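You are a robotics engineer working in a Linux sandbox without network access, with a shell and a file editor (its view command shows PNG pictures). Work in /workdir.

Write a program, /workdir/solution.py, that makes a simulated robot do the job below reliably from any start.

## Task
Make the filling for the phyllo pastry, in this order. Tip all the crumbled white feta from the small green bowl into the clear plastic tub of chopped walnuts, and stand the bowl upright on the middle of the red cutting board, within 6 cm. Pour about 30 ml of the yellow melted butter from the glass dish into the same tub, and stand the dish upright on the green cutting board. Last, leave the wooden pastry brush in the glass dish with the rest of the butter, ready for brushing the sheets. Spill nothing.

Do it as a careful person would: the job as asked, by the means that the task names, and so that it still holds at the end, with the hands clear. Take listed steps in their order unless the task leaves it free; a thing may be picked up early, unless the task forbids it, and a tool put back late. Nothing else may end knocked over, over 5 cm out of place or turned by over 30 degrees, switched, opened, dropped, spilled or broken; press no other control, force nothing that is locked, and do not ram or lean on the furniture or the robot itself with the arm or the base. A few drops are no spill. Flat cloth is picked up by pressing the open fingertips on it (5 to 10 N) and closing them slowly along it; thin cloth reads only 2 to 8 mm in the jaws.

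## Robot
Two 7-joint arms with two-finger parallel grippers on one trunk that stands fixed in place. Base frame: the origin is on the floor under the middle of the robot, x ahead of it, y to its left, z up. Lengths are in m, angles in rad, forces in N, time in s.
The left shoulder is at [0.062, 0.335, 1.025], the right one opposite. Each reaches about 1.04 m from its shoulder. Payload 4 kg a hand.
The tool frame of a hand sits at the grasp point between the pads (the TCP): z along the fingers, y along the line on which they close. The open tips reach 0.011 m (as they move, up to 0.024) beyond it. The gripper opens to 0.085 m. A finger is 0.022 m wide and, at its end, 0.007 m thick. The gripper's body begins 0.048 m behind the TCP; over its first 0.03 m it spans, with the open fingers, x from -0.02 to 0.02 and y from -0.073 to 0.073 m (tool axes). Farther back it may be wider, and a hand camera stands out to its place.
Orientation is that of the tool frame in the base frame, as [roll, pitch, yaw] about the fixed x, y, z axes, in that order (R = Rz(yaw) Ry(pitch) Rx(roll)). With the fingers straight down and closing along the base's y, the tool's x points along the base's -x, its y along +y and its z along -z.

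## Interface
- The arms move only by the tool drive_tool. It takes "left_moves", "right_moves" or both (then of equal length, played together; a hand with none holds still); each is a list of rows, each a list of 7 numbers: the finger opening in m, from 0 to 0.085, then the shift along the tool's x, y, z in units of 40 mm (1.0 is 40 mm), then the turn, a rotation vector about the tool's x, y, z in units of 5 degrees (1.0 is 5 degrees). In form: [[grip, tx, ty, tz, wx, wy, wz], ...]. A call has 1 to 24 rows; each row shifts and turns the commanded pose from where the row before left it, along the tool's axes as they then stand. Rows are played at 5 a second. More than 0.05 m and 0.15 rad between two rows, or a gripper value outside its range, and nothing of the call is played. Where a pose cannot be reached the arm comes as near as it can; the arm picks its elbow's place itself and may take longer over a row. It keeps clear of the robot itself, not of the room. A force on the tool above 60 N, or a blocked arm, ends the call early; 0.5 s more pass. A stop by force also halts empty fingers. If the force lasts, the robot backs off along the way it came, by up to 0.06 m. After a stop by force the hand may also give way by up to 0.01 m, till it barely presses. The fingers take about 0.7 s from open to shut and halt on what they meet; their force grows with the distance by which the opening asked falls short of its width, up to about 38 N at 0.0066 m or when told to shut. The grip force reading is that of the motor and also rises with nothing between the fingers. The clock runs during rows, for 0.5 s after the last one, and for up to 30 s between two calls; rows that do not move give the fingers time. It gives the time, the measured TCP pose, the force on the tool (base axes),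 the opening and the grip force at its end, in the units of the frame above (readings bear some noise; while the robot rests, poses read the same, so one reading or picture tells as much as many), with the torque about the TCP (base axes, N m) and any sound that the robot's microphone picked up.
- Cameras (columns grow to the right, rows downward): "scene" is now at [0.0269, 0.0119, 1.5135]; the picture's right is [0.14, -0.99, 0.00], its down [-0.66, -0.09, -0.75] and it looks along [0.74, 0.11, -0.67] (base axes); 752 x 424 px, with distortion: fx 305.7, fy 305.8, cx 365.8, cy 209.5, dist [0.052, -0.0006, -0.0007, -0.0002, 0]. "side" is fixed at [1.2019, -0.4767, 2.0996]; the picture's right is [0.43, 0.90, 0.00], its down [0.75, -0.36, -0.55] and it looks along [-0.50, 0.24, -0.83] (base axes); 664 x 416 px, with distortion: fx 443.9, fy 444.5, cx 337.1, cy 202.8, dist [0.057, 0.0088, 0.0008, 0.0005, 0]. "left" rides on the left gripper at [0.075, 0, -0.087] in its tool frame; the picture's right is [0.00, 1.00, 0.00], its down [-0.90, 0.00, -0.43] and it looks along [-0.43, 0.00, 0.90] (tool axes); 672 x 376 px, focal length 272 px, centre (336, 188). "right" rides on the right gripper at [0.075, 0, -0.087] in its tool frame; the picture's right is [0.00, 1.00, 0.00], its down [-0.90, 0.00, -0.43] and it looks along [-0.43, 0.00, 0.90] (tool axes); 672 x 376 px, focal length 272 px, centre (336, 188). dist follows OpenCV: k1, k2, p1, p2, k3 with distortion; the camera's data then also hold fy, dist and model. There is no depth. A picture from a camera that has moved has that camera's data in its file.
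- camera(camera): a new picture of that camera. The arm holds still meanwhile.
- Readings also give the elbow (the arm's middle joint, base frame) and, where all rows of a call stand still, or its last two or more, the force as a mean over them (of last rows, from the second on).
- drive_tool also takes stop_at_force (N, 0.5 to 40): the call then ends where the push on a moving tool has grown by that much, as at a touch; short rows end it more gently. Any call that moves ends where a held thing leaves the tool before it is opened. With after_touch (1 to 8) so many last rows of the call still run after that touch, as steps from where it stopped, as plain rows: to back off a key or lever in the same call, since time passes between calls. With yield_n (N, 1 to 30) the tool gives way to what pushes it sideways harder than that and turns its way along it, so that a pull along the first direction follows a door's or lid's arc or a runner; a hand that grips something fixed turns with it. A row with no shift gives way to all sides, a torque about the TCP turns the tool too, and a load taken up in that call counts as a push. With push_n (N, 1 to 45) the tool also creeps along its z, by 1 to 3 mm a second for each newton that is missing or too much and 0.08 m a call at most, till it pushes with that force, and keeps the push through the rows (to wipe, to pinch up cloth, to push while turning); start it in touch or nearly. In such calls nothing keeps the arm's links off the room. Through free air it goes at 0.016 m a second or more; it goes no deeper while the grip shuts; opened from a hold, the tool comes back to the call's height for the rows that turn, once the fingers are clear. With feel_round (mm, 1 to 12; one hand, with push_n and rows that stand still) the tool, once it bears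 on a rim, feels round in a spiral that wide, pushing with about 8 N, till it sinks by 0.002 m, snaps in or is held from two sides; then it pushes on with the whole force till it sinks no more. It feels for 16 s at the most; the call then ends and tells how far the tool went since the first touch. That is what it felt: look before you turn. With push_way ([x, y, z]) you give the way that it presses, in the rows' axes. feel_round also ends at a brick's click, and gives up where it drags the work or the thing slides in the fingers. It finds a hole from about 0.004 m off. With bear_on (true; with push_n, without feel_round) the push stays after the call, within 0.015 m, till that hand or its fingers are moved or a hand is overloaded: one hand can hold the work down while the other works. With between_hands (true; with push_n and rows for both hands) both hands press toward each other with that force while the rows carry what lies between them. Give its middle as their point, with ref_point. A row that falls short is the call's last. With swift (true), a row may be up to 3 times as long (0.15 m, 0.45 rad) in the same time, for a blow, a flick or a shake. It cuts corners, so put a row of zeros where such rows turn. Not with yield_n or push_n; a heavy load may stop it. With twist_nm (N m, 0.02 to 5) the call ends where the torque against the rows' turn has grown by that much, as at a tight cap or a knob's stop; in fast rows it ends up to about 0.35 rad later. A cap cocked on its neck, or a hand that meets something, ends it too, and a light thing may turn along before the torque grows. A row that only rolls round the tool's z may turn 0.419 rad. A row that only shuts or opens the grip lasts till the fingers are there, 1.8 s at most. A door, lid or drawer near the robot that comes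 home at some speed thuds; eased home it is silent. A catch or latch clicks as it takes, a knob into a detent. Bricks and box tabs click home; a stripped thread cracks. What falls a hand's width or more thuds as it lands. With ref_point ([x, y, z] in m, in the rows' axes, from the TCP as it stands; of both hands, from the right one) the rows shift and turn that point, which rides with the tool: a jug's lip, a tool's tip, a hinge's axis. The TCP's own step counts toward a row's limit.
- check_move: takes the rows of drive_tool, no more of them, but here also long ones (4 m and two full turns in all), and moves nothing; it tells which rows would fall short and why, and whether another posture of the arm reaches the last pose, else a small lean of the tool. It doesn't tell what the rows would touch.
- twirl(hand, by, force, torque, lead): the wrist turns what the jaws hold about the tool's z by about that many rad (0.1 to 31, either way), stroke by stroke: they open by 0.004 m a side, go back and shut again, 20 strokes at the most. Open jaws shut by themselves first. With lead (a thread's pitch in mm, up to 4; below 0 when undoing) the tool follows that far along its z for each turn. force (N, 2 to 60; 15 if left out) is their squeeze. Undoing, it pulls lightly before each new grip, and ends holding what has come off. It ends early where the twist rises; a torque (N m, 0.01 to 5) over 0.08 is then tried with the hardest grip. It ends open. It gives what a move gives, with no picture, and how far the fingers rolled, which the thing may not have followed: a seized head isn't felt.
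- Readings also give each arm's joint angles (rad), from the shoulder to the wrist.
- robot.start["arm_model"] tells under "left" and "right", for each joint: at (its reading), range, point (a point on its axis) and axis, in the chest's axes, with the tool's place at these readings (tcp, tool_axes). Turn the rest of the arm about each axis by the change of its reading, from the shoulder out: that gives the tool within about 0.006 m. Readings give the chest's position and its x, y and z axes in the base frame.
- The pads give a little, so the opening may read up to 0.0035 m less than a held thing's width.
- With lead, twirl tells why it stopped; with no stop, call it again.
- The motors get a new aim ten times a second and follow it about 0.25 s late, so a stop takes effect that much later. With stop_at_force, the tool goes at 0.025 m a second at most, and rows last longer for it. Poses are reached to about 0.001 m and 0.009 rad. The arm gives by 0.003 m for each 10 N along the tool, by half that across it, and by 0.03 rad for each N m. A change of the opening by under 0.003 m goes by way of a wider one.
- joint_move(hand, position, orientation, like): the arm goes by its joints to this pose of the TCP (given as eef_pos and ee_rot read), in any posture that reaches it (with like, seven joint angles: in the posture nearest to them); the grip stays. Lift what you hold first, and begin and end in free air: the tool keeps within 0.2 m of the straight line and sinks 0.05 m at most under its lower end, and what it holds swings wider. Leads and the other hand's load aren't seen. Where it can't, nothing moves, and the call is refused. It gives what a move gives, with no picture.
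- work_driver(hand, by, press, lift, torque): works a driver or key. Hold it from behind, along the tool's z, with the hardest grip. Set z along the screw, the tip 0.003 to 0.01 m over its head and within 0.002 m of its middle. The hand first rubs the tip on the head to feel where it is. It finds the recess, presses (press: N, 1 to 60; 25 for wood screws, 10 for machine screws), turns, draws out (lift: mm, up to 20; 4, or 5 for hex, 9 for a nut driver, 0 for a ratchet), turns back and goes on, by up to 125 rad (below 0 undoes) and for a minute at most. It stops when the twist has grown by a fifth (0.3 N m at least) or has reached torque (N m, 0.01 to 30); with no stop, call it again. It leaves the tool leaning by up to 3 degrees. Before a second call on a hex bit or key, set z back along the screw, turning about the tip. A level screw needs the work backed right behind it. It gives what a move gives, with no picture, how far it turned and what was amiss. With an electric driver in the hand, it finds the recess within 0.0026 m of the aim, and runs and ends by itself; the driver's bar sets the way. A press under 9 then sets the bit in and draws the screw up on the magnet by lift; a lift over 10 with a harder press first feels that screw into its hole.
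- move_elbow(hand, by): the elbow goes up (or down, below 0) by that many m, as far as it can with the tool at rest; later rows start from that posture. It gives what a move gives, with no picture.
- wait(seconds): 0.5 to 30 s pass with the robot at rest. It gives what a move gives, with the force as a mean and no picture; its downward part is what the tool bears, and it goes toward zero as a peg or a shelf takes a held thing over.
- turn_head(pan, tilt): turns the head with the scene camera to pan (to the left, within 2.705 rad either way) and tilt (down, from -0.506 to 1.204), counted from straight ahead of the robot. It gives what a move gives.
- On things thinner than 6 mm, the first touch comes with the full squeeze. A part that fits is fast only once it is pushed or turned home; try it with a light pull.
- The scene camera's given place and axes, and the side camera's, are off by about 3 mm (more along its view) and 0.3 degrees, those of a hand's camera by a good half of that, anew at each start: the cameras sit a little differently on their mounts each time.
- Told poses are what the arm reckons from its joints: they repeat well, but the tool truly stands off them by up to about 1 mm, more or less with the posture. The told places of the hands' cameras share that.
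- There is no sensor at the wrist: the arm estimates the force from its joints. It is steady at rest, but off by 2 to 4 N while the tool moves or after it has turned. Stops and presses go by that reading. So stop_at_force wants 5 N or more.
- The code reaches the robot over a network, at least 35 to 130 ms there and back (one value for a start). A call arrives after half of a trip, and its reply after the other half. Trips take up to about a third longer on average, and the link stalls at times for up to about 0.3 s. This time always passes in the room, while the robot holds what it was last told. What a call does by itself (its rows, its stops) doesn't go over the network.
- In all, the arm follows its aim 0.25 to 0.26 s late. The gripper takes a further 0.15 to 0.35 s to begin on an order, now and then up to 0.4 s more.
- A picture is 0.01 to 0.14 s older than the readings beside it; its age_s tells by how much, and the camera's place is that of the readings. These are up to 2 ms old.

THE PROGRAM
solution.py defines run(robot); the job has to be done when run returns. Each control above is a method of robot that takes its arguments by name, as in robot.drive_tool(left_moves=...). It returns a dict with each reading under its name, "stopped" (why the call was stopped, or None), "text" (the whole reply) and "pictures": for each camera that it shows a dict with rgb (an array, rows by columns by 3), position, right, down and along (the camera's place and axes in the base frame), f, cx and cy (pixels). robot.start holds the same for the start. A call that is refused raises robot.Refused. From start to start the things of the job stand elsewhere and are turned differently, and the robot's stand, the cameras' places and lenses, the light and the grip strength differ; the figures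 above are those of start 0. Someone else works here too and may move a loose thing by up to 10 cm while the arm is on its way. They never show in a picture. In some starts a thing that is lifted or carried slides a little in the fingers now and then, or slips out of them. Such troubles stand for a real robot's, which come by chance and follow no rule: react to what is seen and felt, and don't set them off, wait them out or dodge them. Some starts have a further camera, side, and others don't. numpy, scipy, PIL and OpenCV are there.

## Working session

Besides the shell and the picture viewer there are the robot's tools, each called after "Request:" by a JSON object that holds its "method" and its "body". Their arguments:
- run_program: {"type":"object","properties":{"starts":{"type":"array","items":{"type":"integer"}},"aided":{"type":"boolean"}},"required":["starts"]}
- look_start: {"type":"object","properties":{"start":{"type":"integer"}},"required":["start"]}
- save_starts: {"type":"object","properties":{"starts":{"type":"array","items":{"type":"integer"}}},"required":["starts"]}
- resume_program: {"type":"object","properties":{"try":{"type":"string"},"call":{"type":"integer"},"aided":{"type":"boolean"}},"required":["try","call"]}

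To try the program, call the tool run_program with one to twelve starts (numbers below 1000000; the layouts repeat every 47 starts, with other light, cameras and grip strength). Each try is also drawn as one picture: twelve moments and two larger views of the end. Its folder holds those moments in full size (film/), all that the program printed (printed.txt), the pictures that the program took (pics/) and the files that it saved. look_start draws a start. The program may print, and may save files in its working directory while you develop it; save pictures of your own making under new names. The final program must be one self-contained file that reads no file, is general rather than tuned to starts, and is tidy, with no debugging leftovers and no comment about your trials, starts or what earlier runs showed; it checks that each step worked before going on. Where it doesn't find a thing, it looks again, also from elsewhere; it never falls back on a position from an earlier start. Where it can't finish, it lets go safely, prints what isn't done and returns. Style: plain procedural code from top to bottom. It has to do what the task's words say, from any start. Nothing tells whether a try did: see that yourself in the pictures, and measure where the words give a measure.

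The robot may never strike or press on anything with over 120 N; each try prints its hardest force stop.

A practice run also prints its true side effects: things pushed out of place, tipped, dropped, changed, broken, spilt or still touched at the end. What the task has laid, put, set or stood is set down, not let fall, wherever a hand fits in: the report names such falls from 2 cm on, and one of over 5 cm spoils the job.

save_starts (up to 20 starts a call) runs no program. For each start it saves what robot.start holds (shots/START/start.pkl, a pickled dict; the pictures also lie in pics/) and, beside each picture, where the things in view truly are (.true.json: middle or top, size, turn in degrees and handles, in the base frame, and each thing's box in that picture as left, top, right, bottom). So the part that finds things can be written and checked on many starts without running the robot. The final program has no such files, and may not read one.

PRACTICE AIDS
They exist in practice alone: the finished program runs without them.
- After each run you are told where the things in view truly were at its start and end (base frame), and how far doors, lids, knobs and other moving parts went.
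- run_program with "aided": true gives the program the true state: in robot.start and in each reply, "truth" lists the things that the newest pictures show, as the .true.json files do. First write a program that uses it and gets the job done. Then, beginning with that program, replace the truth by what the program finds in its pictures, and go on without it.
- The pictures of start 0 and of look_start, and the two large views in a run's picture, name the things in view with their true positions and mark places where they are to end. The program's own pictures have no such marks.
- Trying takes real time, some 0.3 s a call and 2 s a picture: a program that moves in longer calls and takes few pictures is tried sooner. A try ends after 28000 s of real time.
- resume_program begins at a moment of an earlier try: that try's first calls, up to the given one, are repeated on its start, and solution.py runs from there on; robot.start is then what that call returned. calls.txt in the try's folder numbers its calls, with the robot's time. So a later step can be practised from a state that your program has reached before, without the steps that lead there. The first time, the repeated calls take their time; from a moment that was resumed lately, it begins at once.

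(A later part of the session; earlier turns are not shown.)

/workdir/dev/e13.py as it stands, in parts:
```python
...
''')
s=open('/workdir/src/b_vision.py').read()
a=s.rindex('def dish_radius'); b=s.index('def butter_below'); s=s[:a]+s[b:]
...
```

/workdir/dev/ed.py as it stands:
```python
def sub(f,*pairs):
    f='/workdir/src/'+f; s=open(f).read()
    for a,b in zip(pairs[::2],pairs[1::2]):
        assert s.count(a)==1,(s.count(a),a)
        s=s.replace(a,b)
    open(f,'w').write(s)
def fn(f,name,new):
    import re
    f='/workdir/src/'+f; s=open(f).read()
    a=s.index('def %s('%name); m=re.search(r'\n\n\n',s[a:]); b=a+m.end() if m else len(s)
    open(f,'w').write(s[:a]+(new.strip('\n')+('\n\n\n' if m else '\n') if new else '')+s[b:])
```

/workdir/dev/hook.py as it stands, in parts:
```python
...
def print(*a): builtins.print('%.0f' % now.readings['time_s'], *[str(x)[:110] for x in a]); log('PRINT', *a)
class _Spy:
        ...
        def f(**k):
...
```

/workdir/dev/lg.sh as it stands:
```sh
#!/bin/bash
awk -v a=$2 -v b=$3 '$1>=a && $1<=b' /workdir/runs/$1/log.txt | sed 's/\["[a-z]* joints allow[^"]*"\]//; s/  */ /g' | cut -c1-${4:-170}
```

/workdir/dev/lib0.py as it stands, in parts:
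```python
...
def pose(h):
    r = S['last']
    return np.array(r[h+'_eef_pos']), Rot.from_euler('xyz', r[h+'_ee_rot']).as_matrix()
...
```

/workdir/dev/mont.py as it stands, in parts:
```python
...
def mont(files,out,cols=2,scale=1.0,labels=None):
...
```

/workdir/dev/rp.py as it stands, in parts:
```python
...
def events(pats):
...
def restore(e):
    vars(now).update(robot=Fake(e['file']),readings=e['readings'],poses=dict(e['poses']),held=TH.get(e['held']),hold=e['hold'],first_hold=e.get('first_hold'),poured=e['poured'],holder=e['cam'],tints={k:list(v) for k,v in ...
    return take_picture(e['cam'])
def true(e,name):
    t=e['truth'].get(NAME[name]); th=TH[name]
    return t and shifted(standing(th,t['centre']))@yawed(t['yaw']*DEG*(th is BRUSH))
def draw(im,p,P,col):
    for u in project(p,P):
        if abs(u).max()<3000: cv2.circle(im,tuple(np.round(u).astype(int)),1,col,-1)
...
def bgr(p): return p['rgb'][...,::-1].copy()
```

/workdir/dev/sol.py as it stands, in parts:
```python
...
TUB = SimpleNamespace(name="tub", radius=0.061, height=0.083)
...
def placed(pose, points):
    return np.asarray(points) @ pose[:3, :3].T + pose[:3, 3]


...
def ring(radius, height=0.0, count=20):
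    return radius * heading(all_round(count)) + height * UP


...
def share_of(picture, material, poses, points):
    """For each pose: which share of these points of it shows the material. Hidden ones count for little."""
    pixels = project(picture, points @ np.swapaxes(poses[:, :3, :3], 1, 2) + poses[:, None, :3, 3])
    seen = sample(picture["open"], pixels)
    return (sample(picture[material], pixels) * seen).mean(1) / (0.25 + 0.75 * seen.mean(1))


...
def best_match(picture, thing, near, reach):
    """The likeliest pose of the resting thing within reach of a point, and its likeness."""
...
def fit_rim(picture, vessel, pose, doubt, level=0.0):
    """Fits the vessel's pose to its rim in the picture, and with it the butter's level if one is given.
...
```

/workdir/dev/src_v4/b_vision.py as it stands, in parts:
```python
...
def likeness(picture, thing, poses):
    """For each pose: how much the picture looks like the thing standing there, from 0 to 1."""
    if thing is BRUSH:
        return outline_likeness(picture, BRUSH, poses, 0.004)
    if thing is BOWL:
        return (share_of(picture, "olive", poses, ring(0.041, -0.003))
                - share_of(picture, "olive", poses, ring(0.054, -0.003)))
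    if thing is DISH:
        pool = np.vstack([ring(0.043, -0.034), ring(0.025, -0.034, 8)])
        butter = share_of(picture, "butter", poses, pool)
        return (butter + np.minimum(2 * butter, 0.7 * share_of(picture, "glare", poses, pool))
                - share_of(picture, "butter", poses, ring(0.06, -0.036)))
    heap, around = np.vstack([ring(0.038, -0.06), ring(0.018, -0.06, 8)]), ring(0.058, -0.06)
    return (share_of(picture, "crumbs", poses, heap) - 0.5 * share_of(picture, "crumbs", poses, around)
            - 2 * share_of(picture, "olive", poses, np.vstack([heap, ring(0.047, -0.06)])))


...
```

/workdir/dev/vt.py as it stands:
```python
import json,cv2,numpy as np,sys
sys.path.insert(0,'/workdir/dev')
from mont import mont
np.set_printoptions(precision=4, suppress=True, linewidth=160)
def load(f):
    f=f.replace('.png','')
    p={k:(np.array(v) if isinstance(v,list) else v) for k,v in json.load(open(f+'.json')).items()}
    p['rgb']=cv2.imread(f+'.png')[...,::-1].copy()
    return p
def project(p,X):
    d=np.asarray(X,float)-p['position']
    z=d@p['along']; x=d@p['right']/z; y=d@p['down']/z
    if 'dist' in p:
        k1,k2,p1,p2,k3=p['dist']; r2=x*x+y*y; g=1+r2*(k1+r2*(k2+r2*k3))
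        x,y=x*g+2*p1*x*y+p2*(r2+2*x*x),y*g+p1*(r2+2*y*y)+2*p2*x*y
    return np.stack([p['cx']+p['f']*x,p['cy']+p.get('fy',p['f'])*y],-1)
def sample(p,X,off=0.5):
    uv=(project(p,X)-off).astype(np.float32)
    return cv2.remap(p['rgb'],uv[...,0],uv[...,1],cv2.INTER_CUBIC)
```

```bash
cd /workdir/src; cat c_motion.py; cat ../dev/hook.py | head -120; cat ../dev/build.sh
```

```text
# ---------------------------------------------------------------- moving the arms

def tool_pose(hand):
    turn = Rotation.from_euler("xyz", now.readings[hand + "_ee_rot"]).as_rotvec()
    return shifted(now.readings[hand + "_eef_pos"]) @ turned(turn)


def wrist_of(hand, poses):
    """Where the wrist is, seen from the shoulder."""
    return poses[..., :3, 3] - HAND_LENGTH * poses[..., :3, 2] - SHOULDER[hand]


def balls_of(poses):
    return HAND_BALLS[:, :3] @ np.swapaxes(poses[..., :3, :3], -1, -2) + poses[..., None, :3, 3]


def other_vessels(thing):
    return [v for v in (TUB, BOWL, DISH) if v is not thing and v.name in now.poses]


def effort(hand, poses, thing=None):
    """How near each tool pose comes to the limits of the arm, elbow up, or to anything but the thing in hand.

    It is infinite where the pose will not do.
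    """
    wrist = wrist_of(hand, poses)
    span, out = norm(wrist, axis=-1), norm(wrist[..., :2], axis=-1)
    at_wrist = np.arccos(np.clip((span ** 2 + FOREARM ** 2 - UPPER_ARM ** 2) / (2 * span * FOREARM), -1, 1))
    joint = inv(pointing(bearing(wrist), at_wrist - np.arctan2(wrist[..., 2], out))) @ poses
    bend = np.arccos(np.clip(joint[..., 2, 2], -1, 1))
    roll = np.arctan2(joint[..., 1, 0] - joint[..., 0, 1], joint[..., 0, 0] + joint[..., 1, 1]) + joint[..., 1, 2]
    balls = balls_of(poses)
    gaps = np.minimum(balls[..., 2] - COUNTER + 0.002, balls[..., 0] - 0.04)
    for vessel in other_vessels(thing):
        offset = balls - where(vessel)
        beside = np.maximum(0, norm(offset[..., :2], axis=-1) - vessel.radius)
        gaps = np.minimum(gaps, np.hypot(beside, np.maximum(0, offset[..., 2])) - 0.008)
    loads = np.array([
        ramp(span, 0.69, 0.728), ramp(span, 0.40, 0.29), ramp(out, 0.24, 0.10),
        ramp(bend, 1.2, 1.97), ramp(bend, 0.6, -0.1), ramp(abs(roll), 1.7, 2.85),
        ramp(norm(poses[..., :2, 3] - SHOULDER[hand][:2], axis=-1), 0.3, 0.22),
        ramp((gaps - HAND_BALLS[:, 3]).min(-1), 0.02, 0)])
    return np.where(loads.max(0) < 1, (loads ** 2).sum(0), np.inf)


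def cheapest(costs, count):
    """Indices of the lowest finite costs, lowest first."""
    order = np.argsort(costs, axis=None)[:count]
    return [np.unravel_index(i, costs.shape) for i in order if np.isfinite(costs.flat[i])]


def rows_along(poses, opening):
    steps = [step_between(start, end) for start, end in zip(poses, poses[1:])]
    return [[opening, *(shift / 0.04).tolist(), *(turn / (5 * DEG)).tolist()] for shift, turn in steps]


def in_reach(hand, way):
    rows = rows_along([tool_pose(hand), *way], now.opening[hand])
    return "every row is in reach" in now.robot.check_move(**{hand + "_moves": rows})["text"]


def wound_up(hand):
    """Whether the upper arm or the forearm has twisted far toward the end of its range."""
    angles = now.readings[hand + "_joint angles"]
    return abs(angles[2]) > 1.2 or abs(angles[4]) > 2.0 or angles[5] < 0


def keep_elbow_up(hand):
    """The arm lets its elbow sway aside and sink as it works. Raising it winds a wound-up arm further."""
    angles = now.readings[hand + "_joint angles"]
    swayed = abs(np.sin(angles[1]) * np.sin(angles[2])) > 0.3
    sunk = now.readings[hand + "_elbow"][2] < 1.3 and angles[3] > 1.5
    if sunk or swayed and not wound_up(hand):
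        now.readings = now.robot.move_elbow(hand=hand, by=0.3)


def feel_load(hand):
    """Checks the grip. Between flat pads, a curved wall reads thinner as it slides toward their tips."""
    width = now.readings[hand + "_gripper_width"]
    if width < 0.002 or "left the tool" in (now.readings["stopped"] or ""):
        lost, now.held = now.held, None
        raise Setback(f"the {lost.name} slipped out of the fingers")
    if now.needs_firm_grip and width < now.held.least_width:
        raise Setback(f"the {now.held.name} has slid in the fingers")


def drive(hand, way, speed, spin, **options):
    """Leads the tool through the poses, easing in and out. Gives why it stopped early, if it did."""
    way = [tool_pose(hand), *way]
    steps = [step_between(start, end) for start, end in zip(way, way[1:])]
    marks = np.cumsum([0] + [5 * max(norm(shift) / speed, norm(turn) / spin, 1e-6) for shift, turn in steps])
    calls = int(np.ceil(max(marks[-1] / 14, sum(2.3 * norm(shift) + 0.8 * norm(turn) for shift, turn in steps))))
    count = int(np.ceil(marks[-1] / calls + 3))
    pace = np.minimum(4, np.minimum(np.arange(count) + 1, count - np.arange(count)))
    for call in range(calls):
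        poses = [tool_pose(hand)]
        for at in np.interp((call + np.cumsum(pace) / pace.sum()) / calls, marks / marks[-1], range(len(way))):
            leg = min(int(at), len(way) - 2)
            poses.append(blend(way[leg], way[leg + 1], at - leg))
        now.readings = now.robot.drive_tool(**{hand + "_moves": rows_along(poses, now.opening[hand])}, **options)
        if now.held:
            feel_load(hand)
        if now.readings["stopped"] or norm(step_between(poses[-1], tool_pose(hand))[0]) > 0.03:
            break
        if call < calls - 1:
            keep_elbow_up(hand)
    return now.readings["stopped"]


def move(hand, way, speed=0.24, spin=0.72):
    """Like drive, but the tool has to come to rest at the end of the way."""
    stopped = drive(hand, way, speed, spin)
    if not stopped and norm(step_between(way[-1], tool_pose(hand))[0]) > 0.003:
        now.readings = now.robot.wait(seconds=1)
    shift, turn = step_between(way[-1], tool_pose(hand))
    if stopped or norm(shift) > 0.012 or norm(turn) > 4 * DEG:
        raise Setback(stopped or f"the {hand} hand fell short")


def set_fingers(hand, opening):
    now.opening[hand] = opening
    now.readings = now.robot.drive_tool(**{hand + "_moves": [[opening, 0, 0, 0, 0, 0, 0]]})
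    return now.readings[hand + "_gripper_width"]


def release(hand):
    set_fingers(hand, min(0.085, now.readings[hand + "_gripper_width"] + PLAY))


def aloft(hand, pose, thing=None, hold=None, free_air=FREE_AIR):
    """The pose, raised till hand and load are in free air, and drawn in as far as the reach demands."""
    lowest = (balls_of(pose)[:, 2] - HAND_BALLS[:, 3]).min()
    if thing is BRUSH:
        lowest = min(lowest, placed(pose @ inv(hold), [BRUSH.tip, 0, -0.03])[2])
    elif thing:
        lowest = min(lowest, (pose @ inv(hold))[2, 3] - thing.height)
    rise = max(0, free_air - lowest)
    wrist = wrist_of(hand, pose)
    farthest = np.sqrt(max(0.01, max(norm(wrist) - 0.1 * rise, 0.69) ** 2 - (wrist[2] + rise) ** 2))
    return shifted(UP * rise - heading(bearing(wrist)) * max(0, norm(wrist[:2]) - farthest)) @ pose


def route(hand, start, goal, thing=None, hold=None):
    """Up into free air, round the shoulder, and down to the goal. The wrist turns the way that it can."""
    ends = [aloft(hand, pose, thing, hold) for pose in (start, goal)]
    angles = [bearing(wrist_of(hand, pose)) for pose in ends]
    shoulder, wrist = shifted(SHOULDER[hand]), shifted([0, 0, HAND_LENGTH])
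    first, last = [inv(shoulder @ yawed(angle)) @ pose @ inv(wrist) for angle, pose in zip(angles, ends)]
    sweeps = [[shoulder @ yawed(np.interp(share, (0, 1), angles)) @ blend(first, last, share, long_way) @ wrist
               for share in np.linspace(0, 1, 12)] for long_way in (False, True)]
    sweeps = np.array([[aloft(hand, pose, thing, hold) for pose in sweep] for sweep in sweeps])
    return [*sweeps[np.isinf(effort(hand, sweeps, thing)).sum(1).argmin()], goal]


def route_to(hand, goal):
    return route(hand, tool_pose(hand), goal, now.held, now.hold)


def swing(hand, goal):
    """Takes the empty hand to a pose high in the air by the joints, which also unwinds the arm."""
    start = tool_pose(hand)
    if start[2, 3] < FREE_AIR + 0.14:
        drive(hand, [aloft(hand, start), aloft(hand, start, free_air=FREE_AIR + 0.14)], 0.24, 0.72)
    now.readings = now.robot.joint_move(
        hand=hand, position=goal[:3, 3].tolist(),
        orientation=Rotation.from_matrix(goal[:3, :3]).as_euler("xyz").tolist(),
        like=[-OUTWARD[hand] * float(bearing(wrist_of(hand, goal))), 0.3, 0, 1.2, 0, 1.3, 0])
    if now.readings["stopped"]:
        raise Setback(now.readings["stopped"])


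def park(hand, unwind=False):
    """Takes the empty hand up and aside, out of the other's way and out of the head's view."""
    rest = shifted([0.36, 0.66 * OUTWARD[hand], 1.25]) @ pointing(0.83 * OUTWARD[hand], 65 * DEG)
    way = route_to(hand, rest)
    if unwind or wound_up(hand) or not in_reach(hand, way):
        swing(hand, rest)
    else:
        move(hand, way)
    now.out.discard(hand)


def travel(hand, goal):
    """Takes the empty hand to the goal, once the other is parked."""
    for other in now.out - {hand}:
        park(other)
    keep_elbow_up(hand)
    if wound_up(hand) or not in_reach(hand, route_to(hand, goal)):
        park(hand, unwind=True)
    now.out.add(hand)
    move(hand, route_to(hand, goal))


def approach(hand, goal):
    """Like travel, for a hand that is to grip: it comes once more if the arm has wound up on the way."""
    travel(hand, goal)
    if wound_up(hand):
        travel(hand, goal)
    keep_elbow_up(hand)




# ---- development hook
import pickle, builtins, time
np.set_printoptions(precision=3, suppress=True, linewidth=200)
_log = open('log.txt', 'w'); _EV = []; _TR = {}; _N = [0]; _FIX = False
_NAME = {'tub': 'deli tub', 'bowl': 'pinch bowl', 'dish': 'butter dish', 'brush': 'pastry brush'}
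def log(*a): builtins.print('%6.1f' % now.readings.get('time_s', 0), *a, file=_log, flush=True)
def print(*a): builtins.print('%.0f' % now.readings['time_s'], *[str(x)[:110] for x in a]); log('PRINT', *a)
class _Spy:
    def __init__(s, r): s.r = r; s.Refused = r.Refused; s.start = r.start
    def __getattr__(s, n):
        def f(**k):
            r = getattr(s.r, n)(**k)
            if n == 'camera': _TR.clear(); _N[0] += 1
            if 'truth' in r: _TR.update({x['name']: x for x in r['truth']})
            if n == 'check_move' and 'every row is in reach' not in r['text']: log('   check', r['text'][:230].replace('\n', ' '))
            if n in ('drive_tool', 'joint_move', 'move_elbow'):
                h = k.get('hand') or ('left' if 'left_moves' in k else 'right'); x = ''
                if now.held and _NAME[now.held.name] in _TR:
                    t = _TR[_NAME[now.held.name]]
                    R = Rotation.from_euler('xyz', r[h + '_ee_rot']).as_matrix()
                    x = 'IN %s %s tilt %s' % (now.held.name, np.round(R.T @ (np.array(t['centre']) - r[h + '_eef_pos']) * 1000), t['tilt'])
                log('  ', n[:5], h[0], r[h + '_eef_pos'], np.round(r[h + '_joint angles'], 1), 'el %.2f' % r[h + '_elbow'][2], 'F %.0f' % norm(r[h + '_contact_force']), 'w', r[h + '_gripper_width'], r[h + '_finger_force'], x,
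                    (r['stopped'] or '')[:90], [k_[:60] + (str(v)[:60] if 'ound' in k_ or 'ear' in k_ else '') for k_, v in r.items() if 'joints allow' not in k_ and not k_.startswith(('left_', 'right_', 'chest', 'head', 'stopped', 'text', 'time', 'truth', 'pictures'))] or '')
            return r
        return f
def _true(thing):
    t = _TR.get(_NAME[thing.name])
    return t and shifted(standing(thing, t['centre'])) @ yawed(t['yaw'] * DEG * (thing is BRUSH))
def _event(**k):
    _EV.append(dict(k, n=_N[0], t=now.readings['time_s'], truth=dict(_TR), poses=dict(now.poses), held=now.held and now.held.name, hold=now.hold, first_hold=now.first_hold, poured=dict(now.poured), level=now.level, tints={k: list(v) for k, v in now.tints.items()},
                    readings={k: v for k, v in now.readings.items() if k.startswith(('left_', 'right_'))}))
    pickle.dump(_EV, open('meta.pkl', 'wb'))
def _wrap_find(f):
    def g(picture, thing, near, reach):
        _event(f=f.__name__, thing=thing.name, near=near, reach=reach)
        before = now.poses.get(thing.name)
        ok = f(picture, thing, near, reach); T = _true(thing); x = ''
        if T is not None:
            at = [BRUSH.grip * (thing is BRUSH), 0, 0]
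            err = norm(placed(now.poses[thing.name], at) - placed(T, at)) if ok else 9
            x = 'err %.1f' % (err * 1000) if ok else ''
            due = norm((T[:3, 3] - near)[:2]) < (0.05 if f.__name__ == 'recognise' else reach * 0.8)
            if (ok or due) and err > (0.006 if f.__name__ == 'recognise' else 0.05):
                x += ' WRONG'
                if _FIX: now.poses[thing.name] = T; ok = True
        if ok or x or reach != 0.2: log('SEE', _N[0], f.__name__, thing.name, ok, where(thing) if ok else '', x)
        return ok
    return g
recognise = _wrap_find(recognise); glimpse = _wrap_find(glimpse)
def _wrap(f, show):
    def g(*a):
        _event(f=f.__name__, args=[getattr(x, 'name', x) for x in a if not isinstance(x, dict)])
        r = f(*a); log('SEE', _N[0], f.__name__, show(a, r)); return r
    return g
def _held(a, r):
    t = _TR.get(_NAME[a[1].name])
    if not r[1]: return 'WEAK'
    f = r[1]; r = r, f.pose
    return '%s s %.2f slide %.0f V %.1f tilt %.1f' % (a[1].name, f.strength, 1000 * slide_of(a[1], now.hold), f.level and butter_below(f.level * f.pose[2, 2], tilt_of(f.pose)), tilt_of(r[1]) / DEG) + (' true %s err %s' % (t['tilt'], np.round(1000 * (placed(r[1], [0, 0, -0.027]) - t['centre']), 1)) if t else '')
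check_hold = _wrap(check_hold, _held)
crumb_in = _wrap(crumb_in, lambda a, r: r); feta_in_bowl = _wrap(feta_in_bowl, lambda a, r: r)
brush_in_dish = _wrap(brush_in_dish, lambda a, r: (r, _TR.get('pastry brush', {}).get('tilt')))
measure_butter = _wrap(measure_butter, lambda a, r: '%.1f' % r)
_run = run
def run(robot):
    _run(_Spy(robot)); log('END')
#!/bin/bash
# build.sh [hook...]: joins the parts into dev/sol.py, and with the hooks into solution.py
cd /workdir; cat src/[a-d]_*.py > dev/sol.py; cp dev/sol.py solution.py
for h in "$@"; do cat dev/$h.py >> solution.py; done
python3 -m py_compile solution.py
```

```bash
cd /workdir/dev; export OMP_NUM_THREADS=1; ls ../runs/029_start49 ../runs/029_start49/pics | head -60; cat rp.py; cat r12.py | head -50
```

```text
../runs/029_start49:
calls.txt
film
film.png
log.txt
meta.pkl
pics
printed.txt
solution.py

../runs/029_start49/pics:
000_left.json
000_left.png
000_right.json
000_right.png
000_scene.json
000_scene.png
000_side.json
000_side.png
006_scene.json
006_scene.png
012_right.json
012_right.png
016_right.json
016_right.png
023_right.json
023_right.png
027_right.json
027_right.png
043_right.json
043_right.png
046_right.json
046_right.png
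051_right.json
051_right.png
055_right.json
055_right.png
058_right.json
058_right.png
063_right.json
063_right.png
072_right.json
072_right.png
078_right.json
078_right.png
083_right.json
083_right.png
087_right.json
087_right.png
091_right.json
091_right.png
095_right.json
095_right.png
098_right.json
098_right.png
117_right.json
117_right.png
121_right.json
121_right.png
124_right.json
import pickle,glob,os,sys,json
import sol
from sol import *
from vt import load,mont
np.set_printoptions(precision=1,suppress=True,linewidth=200)
TH={t.name:t for t in (TUB,BOWL,DISH,BRUSH)}
NAME={'tub':'deli tub','bowl':'pinch bowl','dish':'butter dish','brush':'pastry brush'}
def events(pats):
    for pat in pats:
      for run in sorted(glob.glob('/workdir/runs/%s'%pat)):
        if not os.path.exists(run+'/meta.pkl'): continue
        fs=[f for f in sorted(glob.glob(run+'/pics/*.png')) if not os.path.basename(f).startswith('000')]
        for e in pickle.load(open(run+'/meta.pkl','rb')):
            i=e['n']-1+(e['f'] in('check_hold','brush_in_dish','check_brush_hold'))
            if i>=len(fs): continue
            e['file']=fs[i]; e['run']=os.path.basename(run); e['cam']=fs[i].split('_')[-1][:-4]; e['id']='%s:%d'%(e['run'].replace('_start','s').lstrip('0'),i+1)
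            yield e
class Fake:
    def __init__(s,f): s.f=f
    def camera(s,camera): return {'pictures':{camera:load(s.f)}}
def restore(e):
    vars(now).update(robot=Fake(e['file']),readings=e['readings'],poses=dict(e['poses']),held=TH.get(e['held']),hold=e['hold'],first_hold=e.get('first_hold'),poured=e['poured'],holder=e['cam'],tints={k:list(v) for k,v in e.get('tints',{}).items()},level=e.get('level',-0.034),out=set())
    return take_picture(e['cam'])
def true(e,name):
    t=e['truth'].get(NAME[name]); th=TH[name]
    return t and shifted(standing(th,t['centre']))@yawed(t['yaw']*DEG*(th is BRUSH))
def draw(im,p,P,col):
    for u in project(p,P):
        if abs(u).max()<3000: cv2.circle(im,tuple(np.round(u).astype(int)),1,col,-1)
def shape(th): return ring(th.radius,0,40) if th is not BRUSH else np.linspace(-.115,.115,20)[:,None]*[1,0,0]
def bgr(p): return p['rgb'][...,::-1].copy()
from rp import *
ims=[];lab=[]
for a in sys.argv[1:]:
  run,ns=a.split(':'); ns=[int(x) for x in ns.split(',')]
  for e in events([run]):
    if e['f']=='check_hold' and e['n']+1 in ns:
        restore(e); v=TH[e['args'][1]]; p,f=check_hold(e['cam'],v); im=cv2.resize(bgr(p),None,fx=2,fy=2,interpolation=cv2.INTER_CUBIC)
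        for L,c in zip(outlines(v,f.pose,f.level),((255,0,255),(255,0,0))):
            for u in project(p,L[::2]): cv2.circle(im,tuple(np.round(2*u+0.5).astype(int)),1,c,-1)
        u=2*project(p,f.pose[:3,3]); ims.append(cv2.getRectSubPix(im,(760,660),(float(np.clip(u[0],380,964)),float(np.clip(u[1],330,422))))); lab.append('%s s%.2f V%.0f'%(e['id'],f.strength,f.level and butter_below(f.level*f.pose[2,2],tilt_of(f.pose))))
mont(ims,'m1.png',2,1,lab)
```

```bash
cd /workdir/dev; export OMP_NUM_THREADS=1; cat > r20.py <<'E'
from rp import *
ims=[];lab=[]
for run,n in (('029_start49',16),('029_start49',23),('029_start145',2),('029_start160',2)):
  for e in events([run]):
    if e['n']==n and e.get('thing')=='tub':
        p=restore(e); pose,s=best_match(p,TUB,e['near'],e['reach']); f=fit_rim(p,TUB,pose,(0.005,0.005,0.003,0,0))
        print(e['id'],e['f'],pose[:3,3]*1000,s,f.strength)
        im=bgr(p); draw(im,p,placed(pose,ring(0.061,0,40)),(255,0,255)); draw(im,p,placed(pose,ring(0.038,-0.06)),(255,0,0)); ims.append(im); lab.append(e['id'])
mont(ims,'m1.png',2,1,lab)
E
python3 r20.py; ./lg.sh 029_start155 0 400 170 | grep -v "SEE" | cut -c1-150 | awk '{print}' | head -110
```

```text
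29s49:16 recognise [ 743.4 -188.3 1035. ] 0.5585039 0.23068502089556525
29s49:23 glimpse [ 752.  -174.5 1035. ] 0.4752626 0.25798706386400305
29s145:2 recognise [ 501.5   16.7 1023. ] 0.754069 0.2240348631335843
29s160:2 recognise [ 550.1   37.  1023. ] 0.78375995 0.36330291406432197
 0.0 drive l [0.3732, 0.3354, 1.2043] [-2. -0.2 -1.5 1.3 -0.3 1.8 -2.7] el 1.43 F 2 w 0.0852 0.0 
 1.6 joint l [0.36, 0.6597, 1.2496] [-1. 0. -0.2 1.3 0. 1.4 0. ] el 1.45 F 4 w 0.0852 0.1 
 10.2 joint r [0.3597, -0.6597, 1.2501] [-0.7 0. 0.1 1.3 -0. 1.4 0. ] el 1.45 F 3 w 0.0852 0.0 
 18.6 drive r [0.4905, -0.4987, 1.1624] [-0.5 -0. -0.1 1.6 -0. 1. 0. ] el 1.45 F 4 w 0.0852 0.1 
 22.1 drive r [0.5399, -0.2975, 1.0794] [-0.2 0. -0.3 1.9 0. 0.6 -0. ] el 1.45 F 3 w 0.0852 0.0 
 24.2 drive r [0.551, -0.0964, 1.1144] [ 0. 0.2 -0.5 1.6 0.2 0.7 -0.1] el 1.44 F 2 w 0.0852 0.0 
 27.3 drive r [0.4866, 0.0941, 1.1448] [ 0.4 0.3 -0.6 1.4 0.3 0.9 -0.2] el 1.42 F 3 w 0.0852 0.0 
 29.4 drive r [0.6508, 0.0054, 1.1896] [ 0.2 0.4 -0.5 1.1 0.3 0.9 -0.2] el 1.40 F 2 w 0.0852 0.1 
 32.0 drive r [0.7809, -0.1284, 1.2348] [ 0.1 0.6 -0.4 0.8 0.3 1. -0.1] el 1.37 F 3 w 0.0852 0.0 
 34.3 drive r [0.8718, -0.3223, 1.1074] [-0.1 0.7 -0.3 0.9 0.3 0.8 -0.2] el 1.34 F 4 w 0.0852 0.0 
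 37.0 drive r [0.8864, -0.2952, 1.0526] [-0.3 0.9 -0.7 0.9 0.3 0.6 0.5] el 1.29 F 4 w 0.0261 0.1 
 39.7 move_ r [0.8864, -0.295, 1.0522] [-0.1 0.8 -0.1 1. -0.4 0.6 0.9] el 1.32 F 4 w 0.0261 0.1 ['right hand out of reach, approached as far as the ar
 42.1 drive r [0.9155, -0.2901, 1.0006] [-0.1 0.9 -0.1 0.9 -0.4 0.6 0.9] el 1.28 F 3 w 0.0261 0.0 
 44.5 drive r [0.9155, -0.2901, 1.0008] [-0.1 0.9 -0.1 0.9 -0.4 0.6 0.9] el 1.28 F 3 w 0.0075 32.6 
 45.8 drive r [0.9136, -0.2895, 1.0229] [-0.1 0.9 -0.1 0.9 -0.4 0.6 0.9] el 1.28 F 3 w 0.0075 32.7 IN bowl [-24. 36. 31.] tilt 2 
 47.8 drive r [0.9036, -0.2879, 1.1041] [-0.1 0.8 -0.1 0.7 -0.4 0.8 0.8] el 1.30 F 4 w 0.0075 32.3 IN bowl [-24. 37. 31.] tilt 2 
 51.1 drive r [0.7302, -0.0234, 1.1084] [ 0.9 0.6 0.6 1.3 -0. 0.5 -0.1] el 1.38 F 5 w 0.0075 32.3 IN bowl [-24. 37. 31.] tilt 2 
 54.2 drive r [0.4209, 0.0282, 1.1067] [ 2.1 0.5 1.3 1.7 0.3 0.8 -1. ] el 1.39 F 4 w 0.0075 33.0 IN bowl [-23. 37. 31.] tilt 1 
 57.1 drive r [0.4659, 0.2216, 1.1042] [ 1.6 0.8 0.8 0.9 0.2 1.2 -1. ] el 1.31 F 4 w 0.0075 32.9 IN bowl [-24. 36. 32.] tilt 0 
 60.0 move_ r [0.4656, 0.222, 1.1042] [ 1.4 0.7 0.2 0.9 0.7 1.3 -1.2] el 1.33 F 5 w 0.0075 32.7 IN bowl [-24. 37. 32.] tilt 0 ['right hand out of reac
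 62.0 drive r [0.4734, 0.2151, 1.122] [ 1.1 0.6 0.1 0.9 0.4 1.2 -1.1] el 1.37 F 4 w 0.0075 32.9 IN bowl [-23. 37. 31.] tilt 24 
 65.3 drive r [0.4891, 0.1948, 1.129] [ 0.7 0.5 -0.2 1.1 -0.1 1. -0.9] el 1.40 F 4 w 0.0075 32.9 IN bowl [-24. 37. 31.] tilt 52 
 68.5 drive r [0.51, 0.1685, 1.1253] [ 0.3 0.6 -0.5 1.3 -0.6 0.8 -0.6] el 1.39 F 3 w 0.0075 32.9 IN bowl [-24. 37. 31.] tilt 78 
 72.0 drive r [0.5335, 0.136, 1.1215] [-0.1 0.8 -0.7 1.4 -0.9 0.9 -0.3] el 1.33 F 2 w 0.0075 32.9 IN bowl [-23. 37. 31.] tilt 105 
 75.6 move_ r [0.533, 0.1365, 1.1217] [ 0.2 0.7 -0.3 1.4 -1.2 1.1 -0.1] el 1.35 F 1 w 0.0075 32.8 IN bowl [-23. 37. 31.] tilt 104 ['right hand out of 
 77.2 drive r [0.5536, 0.1108, 1.1019] [ 0. 0.9 -0.4 1.5 -1.5 1.3 0. ] el 1.28 F 2 w 0.0075 32.6 IN bowl [-23. 37. 31.] tilt 131 
 82.6 drive r [0.5211, 0.1537, 1.1414] [ 0.3 0.6 -0.2 1.3 -1. 1. -0.3] el 1.38 F 3 w 0.0075 32.7 IN bowl [-23. 38. 31.] tilt 89 
 85.2 drive r [0.4837, 0.2007, 1.144] [ 1. 0.5 0.1 1. -0.1 1.1 -0.9] el 1.39 F 3 w 0.0075 32.9 IN bowl [-23. 37. 31.] tilt 44 
 87.7 drive r [0.4671, 0.2228, 1.1159] [ 1.4 0.8 0.4 0.8 0.5 1.4 -1. ] el 1.32 F 2 w 0.0075 32.9 IN bowl [-23. 38. 32.] tilt 4 
 90.3 drive r [0.6015, 0.0113, 1.1093] [ 1.1 0.5 0.5 1.3 0.5 1. -1. ] el 1.39 F 3 w 0.0075 32.7 IN bowl [-23. 37. 31.] tilt 4 
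 92.9 drive r [0.6278, -0.1742, 1.0404] [ 1. 0.4 0.6 1.8 0.6 0.5 -1. ] el 1.41 F 3 w 0.0075 32.9 IN bowl [-23. 37. 32.] tilt 4 
 95.5 drive r [0.6271, -0.1746, 1.0264] [ 1.1 0.4 0.7 1.8 0.7 0.4 -1.1] el 1.41 F 4 w 0.0075 32.8 IN bowl [-24. 37. 31.] tilt 0 
 97.9 drive r [0.627, -0.1733, 1.0131] [ 1.1 0.4 0.7 1.9 0.7 0.4 -1.2] el 1.40 F 1 w 0.0075 32.7 IN bowl [-23. 37. 31.] tilt 0 stopped in row 10 (righ
 100.5 drive r [0.627, -0.1733, 1.0131] [ 1.1 0.4 0.7 1.9 0.7 0.4 -1.2] el 1.40 F 1 w 0.0255 0.0 IN bowl [-24. 37. 31.] tilt 0 
 101.6 drive r [0.6013, -0.1617, 1.0648] [ 1.1 0.3 0.7 1.8 0.7 0.6 -1.1] el 1.42 F 2 w 0.0255 0.0 
 103.6 drive r [0.5571, -0.2583, 1.1127] [-1.1 0.1 -1. 2. -0.9 0.6 1.3] el 1.44 F 1 w 0.0255 0.0 
 107.4 drive r [0.5488, -0.2052, 1.1128] [ 0.1 0.1 -0.5 2. 1. 0.7 -1.4] el 1.45 F 1 w 0.0255 0.2 
 111.6 drive r [0.5275, -0.4651, 1.176] [-0.3 -0. -0.2 1.7 0.3 0.9 -0.5] el 1.45 F 1 w 0.0255 0.1 
 114.2 drive r [0.3602, -0.6603, 1.2497] [-0.6 0. 0.2 1.3 -0. 1.4 0. ] el 1.45 F 1 w 0.0255 0.0 
 116.7 drive l [0.4674, 0.5096, 1.2145] [-0.8 -0. -0.3 1.5 -0. 1.2 0. ] el 1.45 F 4 w 0.0852 0.2 
 118.8 drive l [0.5048, 0.33, 1.1802] [-0.6 -0.1 -0.5 1.6 -0.1 1. 0.1] el 1.44 F 4 w 0.0852 0.0 
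 120.9 drive l [0.4674, 0.1497, 1.1451] [-0.4 -0.1 -0.7 1.8 -0.2 0.8 0.2] el 1.44 F 5 w 0.0852 0.1 
 122.8 drive l [0.6208, 0.0656, 1.1814] [-0.1 0.3 -0.7 1.4 0.4 0.8 -0.3] el 1.43 F 4 w 0.0852 0.2 
 125.2 drive l [0.7679, -0.0225, 1.2234] [ 0.2 0.7 -0.7 0.8 0.6 0.9 -0.2] el 1.35 F 4 w 0.0852 0.1 
 127.4 move_ l [0.7678, -0.023, 1.2234] [ 0.5 0.6 0. 0.8 -0. 0.9 0. ] el 1.37 F 4 w 0.0852 0.1 ['left hand out of reach, approached as far as the arm 
 129.8 drive l [0.8717, -0.0179, 1.0989] [ 0.4 0.9 0. 0.6 -0. 0.7 0. ] el 1.28 F 4 w 0.0852 0.0 
 131.9 drive l [0.912, 0.0197, 1.0372] [ 0.5 1. 0.2 0.7 -0.1 0.6 -0.5] el 1.25 F 4 w 0.0261 0.1 
 134.4 drive l [0.9409, 0.009, 0.989] [ 0.4 1.1 0.2 0.5 -0.1 0.6 -0.5] el 1.20 F 4 w 0.0261 0.1 
 136.8 drive l [0.9406, 0.0082, 0.9904] [ 0.4 1.1 0.2 0.5 -0.1 0.6 -0.5] el 1.20 F 6 w 0.0096 32.7 
 138.5 drive l [0.933, 0.0119, 1.0082] [ 0.5 1.1 0.3 0.5 -0.1 0.6 -0.5] el 1.21 F 4 w 0.0087 32.5 IN dish [-26. 46. 28.] tilt 4 
 141.2 drive l [0.8988, 0.0272, 1.0933] [ 0.5 0.9 0.2 0.6 -0. 0.7 -0.5] el 1.27 F 3 w 0.0087 32.6 IN dish [-26. 46. 27.] tilt 4 
 145.7 drive l [0.7489, 0.1194, 1.1021] [-0.1 0.5 -0.4 1.4 -0.3 0.5 0.3] el 1.39 F 4 w 0.0087 32.6 IN dish [-26. 46. 27.] tilt 3 
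 148.4 drive l [0.5738, 0.1559, 1.1112] [-0.8 0.4 -1. 1.8 -0.6 0.7 0.9] el 1.42 F 6 w 0.0087 32.5 IN dish [-26. 46. 27.] tilt 1 
 150.9 drive l [0.3961, 0.1611, 1.1237] [-1.4 -0.1 -1.1 2. -1. 1.3 1.5] el 1.44 F 2 w 0.0087 33.0 IN dish [-26. 46. 27.] tilt 2 
 153.5 drive l [0.5748, 0.2107, 1.0868] [-0.9 0.5 -0.9 1.7 -0.6 0.9 1.1] el 1.40 F 3 w 0.0087 32.8 IN dish [-26. 46. 28.] tilt 2 
 157.1 move_ l [0.5747, 0.2106, 1.087] [-0.3 0.3 -0.1 1.7 -1. 1.1 1.3] el 1.42 F 4 w 0.0087 33.3 IN dish [-26. 46. 28.] tilt 2 ['left hand out of reac
 162.6 drive l [0.5728, 0.2081, 1.1209] [-0.2 0.2 -0.1 1.7 -0.6 0.9 1.1] el 1.44 F 3 w 0.0087 32.8 IN dish [-26. 47. 28.] tilt 21 
 166.4 drive l [0.5689, 0.1987, 1.1349] [-0. 0.1 -0.1 1.7 -0.3 0.8 0.9] el 1.44 F 3 w 0.0087 32.9 IN dish [-26. 46. 28.] tilt 33 
 173.0 drive l [0.5753, 0.2128, 1.0883] [-0.3 0.3 -0.1 1.7 -1. 1.1 1.4] el 1.42 F 4 w 0.0087 32.6 IN dish [-26. 47. 27.] tilt 1 
 179.8 drive l [0.5728, 0.2076, 1.1228] [-0.1 0.2 -0.1 1.7 -0.6 0.9 1.1] el 1.44 F 4 w 0.0087 32.6 IN dish [-26. 47. 27.] tilt 21 
 183.6 drive l [0.5677, 0.1972, 1.1375] [ 0. 0.1 -0.1 1.7 -0.3 0.8 0.9] el 1.44 F 2 w 0.0087 32.3 IN dish [-26. 46. 28.] tilt 35 
 190.6 drive l [0.5747, 0.2131, 1.0891] [-0.3 0.3 -0.1 1.7 -1. 1.1 1.4] el 1.42 F 3 w 0.0087 33.1 IN dish [-25. 46. 28.] tilt 1 
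 197.6 drive l [0.7077, 0.3564, 1.0905] [-0.4 0.6 0. 1.3 -1. 1.1 1.2] el 1.38 F 4 w 0.0087 32.5 IN dish [-26. 46. 28.] tilt 1 
 201.0 drive l [0.7777, 0.4787, 1.0343] [-0.5 0.8 0.1 1.1 -1. 1.1 1.2] el 1.32 F 4 w 0.0087 32.6 IN dish [-26. 47. 28.] tilt 0 
 203.7 drive l [0.7766, 0.4786, 1.0157] [-0.5 0.8 0.1 1.1 -1. 1.1 1.2] el 1.31 F 4 w 0.0087 32.7 IN dish [-26. 46. 28.] tilt 0 
 206.6 drive l [0.7773, 0.4789, 1.0049] [-0.5 0.8 0. 1.1 -1. 1.1 1.2] el 1.31 F 1 w 0.0087 32.9 IN dish [-26. 46. 28.] tilt 0 stopped in row 10 (left 
 209.2 drive l [0.7774, 0.4789, 1.0049] [-0.5 0.8 0. 1.1 -1. 1.1 1.2] el 1.31 F 0 w 0.0264 0.1 IN dish [-26. 47. 28.] tilt 0 
 210.5 drive l [0.7564, 0.5051, 1.0531] [-0.5 0.8 0.1 1.1 -1. 1.2 1.2] el 1.32 F 1 w 0.0264 0.1 
 212.5 drive l [0.8042, 0.2381, 1.0655] [-0.1 0.7 0.1 1. -0.8 1. 0.8] el 1.34 F 1 w 0.0264 0.1 
 215.1 drive l [0.7319, -0.0354, 1.0668] [ 0.5 0.7 0.2 1. -0.6 0.9 0.5] el 1.34 F 2 w 0.0264 0.0 
 217.5 drive l [0.5526, -0.2551, 1.08] [ 1. 0.7 0.3 0.9 -0.3 1. 0.2] el 1.34 F 2 w 0.0264 0.0 
 219.8 drive l [0.5198, -0.2694, 1.0239] [ 1.5 0.8 0.8 1.2 -0.1 0.7 -0.7] el 1.31 F 1 w 0.0411 0.1 
 222.9 move_ l [0.52, -0.2692, 1.0242] [ 1.3 0.7 0.4 1.2 0.4 0.7 -1. ] el 1.33 F 2 w 0.0411 0.1 ['left hand out of reach, approached as far as the arm
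 224.9 drive l [0.5181, -0.2704, 0.9758] [ 1.3 0.8 0.4 1.2 0.4 0.6 -1. ] el 1.31 F 2 w 0.0417 0.0 
 227.3 drive l [0.5184, -0.27, 0.977] [ 1.3 0.8 0.4 1.2 0.4 0.6 -1. ] el 1.32 F 4 w 0.0207 32.4 
 228.5 drive l [0.5181, -0.2707, 1.0226] [ 1.3 0.8 0.4 1.1 0.4 0.7 -1. ] el 1.33 F 2 w 0.0207 32.8 IN brush [38. 1. 66.] tilt 0 
 230.4 drive l [0.615, -0.1404, 1.0922] [ 1.1 0.6 0.4 1.2 0.3 0.8 -0.8] el 1.37 F 1 w 0.0207 32.4 IN brush [37. -1. 65.] tilt 0 
 232.9 drive l [0.6948, 0.0756, 1.093] [ 0.8 0.5 0.4 1.4 0.3 0.6 -0.7] el 1.40 F 1 w 0.0207 32.6 IN brush [38. -0. 66.] tilt 0 
 235.2 drive l [0.6958, 0.2983, 1.0845] [ 0.6 0.4 0.5 1.6 0.3 0.5 -0.6] el 1.42 F 1 w 0.0207 32.7 IN brush [38. -1. 66.] tilt 1 
 237.6 drive l [0.6286, 0.3899, 1.1543] [ 0. 0.5 0.3 0.9 -0.1 1.6 -0.1] el 1.39 F 2 w 0.0207 32.7 IN brush [38. -0. 65.] tilt 33 
 240.4 drive l [0.6404, 0.394, 1.1005] [ 0. 0.6 0.3 0.9 -0.1 1.5 -0.1] el 1.38 F 3 w 0.0207 33.1 IN brush [39. 0. 65.] tilt 37 
 242.6 drive l [0.6454, 0.3941, 1.0726] [ 0.1 0.5 0.3 1.2 -0.1 1.2 -0.1] el 1.40 F 2 w 0.0207 32.6 IN brush [38. -0. 66.] tilt 27 
 244.9 drive l [0.6454, 0.3942, 1.0717] [ 0.1 0.5 0.3 1.2 -0.1 1.2 -0.1] el 1.40 F 3 w 0.0387 0.0 IN brush [38. -0. 65.] tilt 25 
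 246.1 drive l [0.6323, 0.3908, 1.1552] [ 0.1 0.4 0.3 1. -0.1 1.4 -0.1] el 1.41 F 3 w 0.0387 0.1 
 248.3 drive l [0.6813, 0.3614, 1.145] [ 0.5 0.4 0.5 1.3 0.3 1. -0.7] el 1.41 F 2 w 0.0387 0.1 
 250.3 drive l [0.6644, 0.3188, 1.1649] [ 1. 0.5 0.8 1.5 0.7 0.9 -1.5] el 1.39 F 2 w 0.0387 0.0 
 252.3 move_ l [0.6647, 0.3191, 1.1649] [ 0.6 0.4 0.2 1.4 1. 1.1 -1.7] el 1.41 F 2 w 0.0387 0.1 ['left hand out of reach, approached as far as the arm
 254.4 drive l [0.7939, 0.4306, 1.1642] [-0.4 0.5 -0.5 1.4 0.8 0.3 -0.7] el 1.40 F 1 w 0.0387 0.2 
 256.8 drive l [0.6385, 0.5016, 1.166] [-1.4 1. -1.7 1.4 0.5 0.8 0.6] el 1.25 F 1 w 0.0387 0.1 
 259.2 drive l [0.64, 0.5018, 1.1998] [-1.4 1. -1.7 1.3 0.5 0.9 0.6] el 1.26 F 2 w 0.0387 0.0 
 260.7 joint l [0.3598, 0.6598, 1.2503] [-1. 0. -0.2 1.3 0. 1.4 0. ] el 1.44 F 1 w 0.0387 0.0 
 266.7 END
```

View /workdir/dev/m1.png

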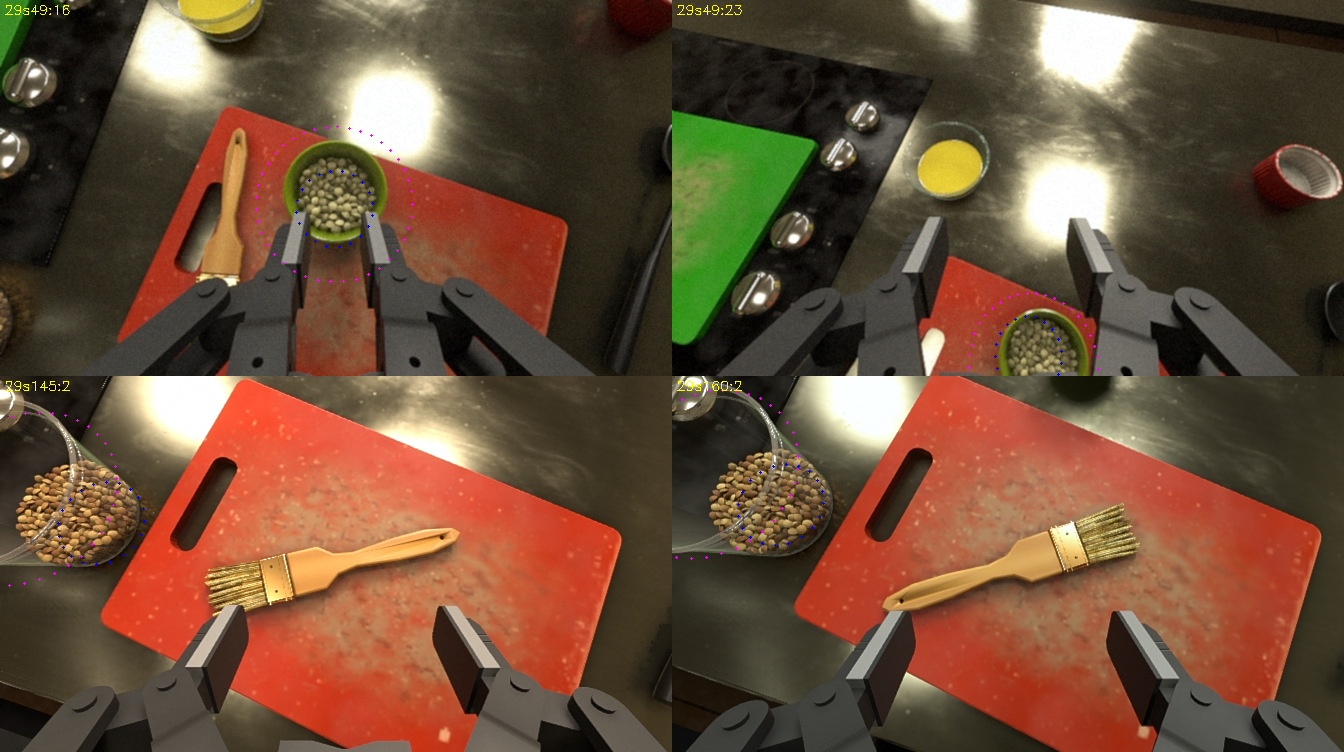

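```bash
cd /workdir/dev; export OMP_NUM_THREADS=1; nproc; cat > r21.py <<'E'
from rp import *
from multiprocessing import Pool
old=sol.likeness
def new(picture, thing, poses):
    if thing is not TUB: return old(picture,thing,poses)
    heap, around = np.vstack([ring(0.038, -0.06), ring(0.018, -0.06, 8)]), ring(0.058, -0.06)
    return (share_of(picture, "crumbs", poses, heap) - 0.5 * share_of(picture, "crumbs", poses, around)
            - 3 * share_of(picture, "olive", poses, np.vstack([heap, ring(0.047, -0.06), around])))
def job(e):
    p=restore(e); out=[]
    T=true(e,e['thing'])
    if T is None: return None
    for L in (old,new):
        sol.likeness=L
        pose,s=best_match(p,TUB,T[:3,3],0.05); out.append(s)
    return e['id'],e['thing'],e['f'],e['cam'],e['poured']['bowl'],out
E=[e for e in events(['029*','028*','027*']) if e['f'] in('recognise','glimpse') and (e.get('thing')=='tub' and e['reach']!=0.2 or e.get('thing')=='bowl' and not e['poured']['bowl'])]
print(len(E))
with Pool(8) as P: R=[r for r in P.map(job,E) if r]
np.set_printoptions(precision=2)
for key in (('tub','recognise'),('tub','glimpse'),('bowl','recognise'),('bowl','glimpse')):
    S=np.array([r[5] for r in R if r[1:3]==key]); print(key,len(S)); print(np.percentile(S,[0,2,10,50,90,98,100],axis=0).T)
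print(sorted([(round(r[5][1]-r[5][0],2),r[0],round(r[5][1],2)) for r in R if r[1]=='tub'])[:8])
E
timeout 550 python3 r21.py
```

```text
1
553
('tub', 'recognise') 214
[[0.   0.77 0.93 0.97 0.99 1.   1.  ]
 [0.   0.77 0.93 0.97 0.99 1.   1.  ]]
('tub', 'glimpse') 36
[[0.   0.5  0.72 0.77 0.83 0.84 0.84]
 [0.   0.5  0.72 0.77 0.83 0.84 0.84]]
('bowl', 'recognise') 271
[[-0.4  -0.15  0.    0.18  0.45  0.56  0.6 ]
 [-0.47 -0.31 -0.08  0.    0.19  0.33  0.57]]
('bowl', 'glimpse') 32
[[ 0.26  0.29  0.36  0.45  0.55  0.57  0.57]
 [-0.03 -0.01  0.07  0.16  0.27  0.3   0.33]]
[(np.float32(-0.01), '28s49:21', np.float32(0.87)), (np.float32(0.0), '27s102:1', np.float32(0.74)), (np.float32(0.0), '27s102:13', np.float32(0.97)), (np.float32(-0.0), '27s102:17', np.float32(0.93)), (np.float32(0.0), '27s102:23', np.float32(1.0)), (np.float32(0.0), '27s102:28', np.float32(0.94)), (np.float32(0.0), '27s102:34', np.float32(0.97)), (np.float32(0.0), '27s102:38', np.float32(0.95))]
```

```bash
cd /workdir/dev; export OMP_NUM_THREADS=1; cat >> r21.py <<'E'
print(sorted([(round(float(r[5][1]),2),r[0],r[2]) for r in R if r[1]=='tub'])[:12])
print(sorted([(round(float(r[5][1]),2),r[0],r[2]) for r in R if r[1]=='bowl'])[-8:])
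E
sed -i 's/Pool(8)/Pool(1)/' r21.py; timeout 550 python3 r21.py | tail -2
```

```text
[(0.0, '29s49:22', 'recognise'), (0.0, '29s49:23', 'glimpse'), (0.0, '29s49:26', 'recognise'), (0.66, '29s49:20', 'recognise'), (0.72, '27s117:1', 'glimpse'), (0.72, '27s77:1', 'glimpse'), (0.72, '28s77:1', 'glimpse'), (0.72, '29s158:1', 'glimpse'), (0.73, '27s54:1', 'glimpse'), (0.74, '27s102:1', 'glimpse'), (0.74, '29s49:21', 'recognise'), (0.75, '28s110:1', 'glimpse')]
[(0.31, '27s102:14', 'recognise'), (0.33, '29s166:6', 'glimpse'), (0.34, '28s102:2', 'recognise'), (0.35, '29s160:5', 'recognise'), (0.37, '27s53:14', 'recognise'), (0.38, '27s142:38', 'recognise'), (0.46, '27s116:15', 'recognise'), (0.57, '29s49:19', 'recognise')]
```

```bash
cd /workdir/dev; export OMP_NUM_THREADS=1; cp -r ../src src_v5; python3 - <<'E'
from ed import *
sub('/workdir/src/b_vision.py','''            - 2 * share_of(picture, "olive", poses, np.vstack([heap, ring(0.047, -0.06)])))''','''            - 3 * share_of(picture, "olive", poses, np.vstack([heap, ring(0.047, -0.06), around])))''')
E
diff -r ../src src_v5; ./build.sh; tail -5 ../solution.py; grep -n "truth\|open(\|pickle" ../solution.py; ls ../runs | sed 's/.*start//' | sort -n | uniq | tr '\n' ' '
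```

```text
    while steps and attempt(steps[0][0]):
        steps.pop(0)
    attempt(clear_hands)
    for _, task in steps:
        print(f"Not done: {task}.")
0 1 2 3 4 5 6 7 8 9 10 11 12 13 14 15 16 17 18 19 20 21 22 23 24 25 26 27 28 29 30 31 32 33 34 47 48 49 52 53 54 55 56 57 62 64 67 68 69 70 77 79 81 95 102 103 106 109 110 116 117 128 142 144 145 152 153 155 158 160 166 169 Traceback (most recent call last):
  File "<stdin>", line 2, in <module>
  File "/workdir/dev/ed.py", line 2, in sub
    f='/workdir/src/'+f; s=open(f).read()
                           ~~~~^^^
FileNotFoundError: [Errno 2] No such file or directory: '/workdir/src//workdir/src/b_vision.py'
```

```bash
cd /workdir/dev; export OMP_NUM_THREADS=1; python3 - <<'E'
from ed import *
sub('b_vision.py','''            - 2 * share_of(picture, "olive", poses, np.vstack([heap, ring(0.047, -0.06)])))''','''            - 3 * share_of(picture, "olive", poses, np.vstack([heap, ring(0.047, -0.06), around])))''')
E
diff -r ../src src_v5; ./build.sh; wc -l ../solution.py
```

```text
diff -r ../src/b_vision.py src_v5/b_vision.py
122c122
<             - 3 * share_of(picture, "olive", poses, np.vstack([heap, ring(0.047, -0.06), around])))
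---
>             - 2 * share_of(picture, "olive", poses, np.vstack([heap, ring(0.047, -0.06)])))
1279 ../solution.py
```

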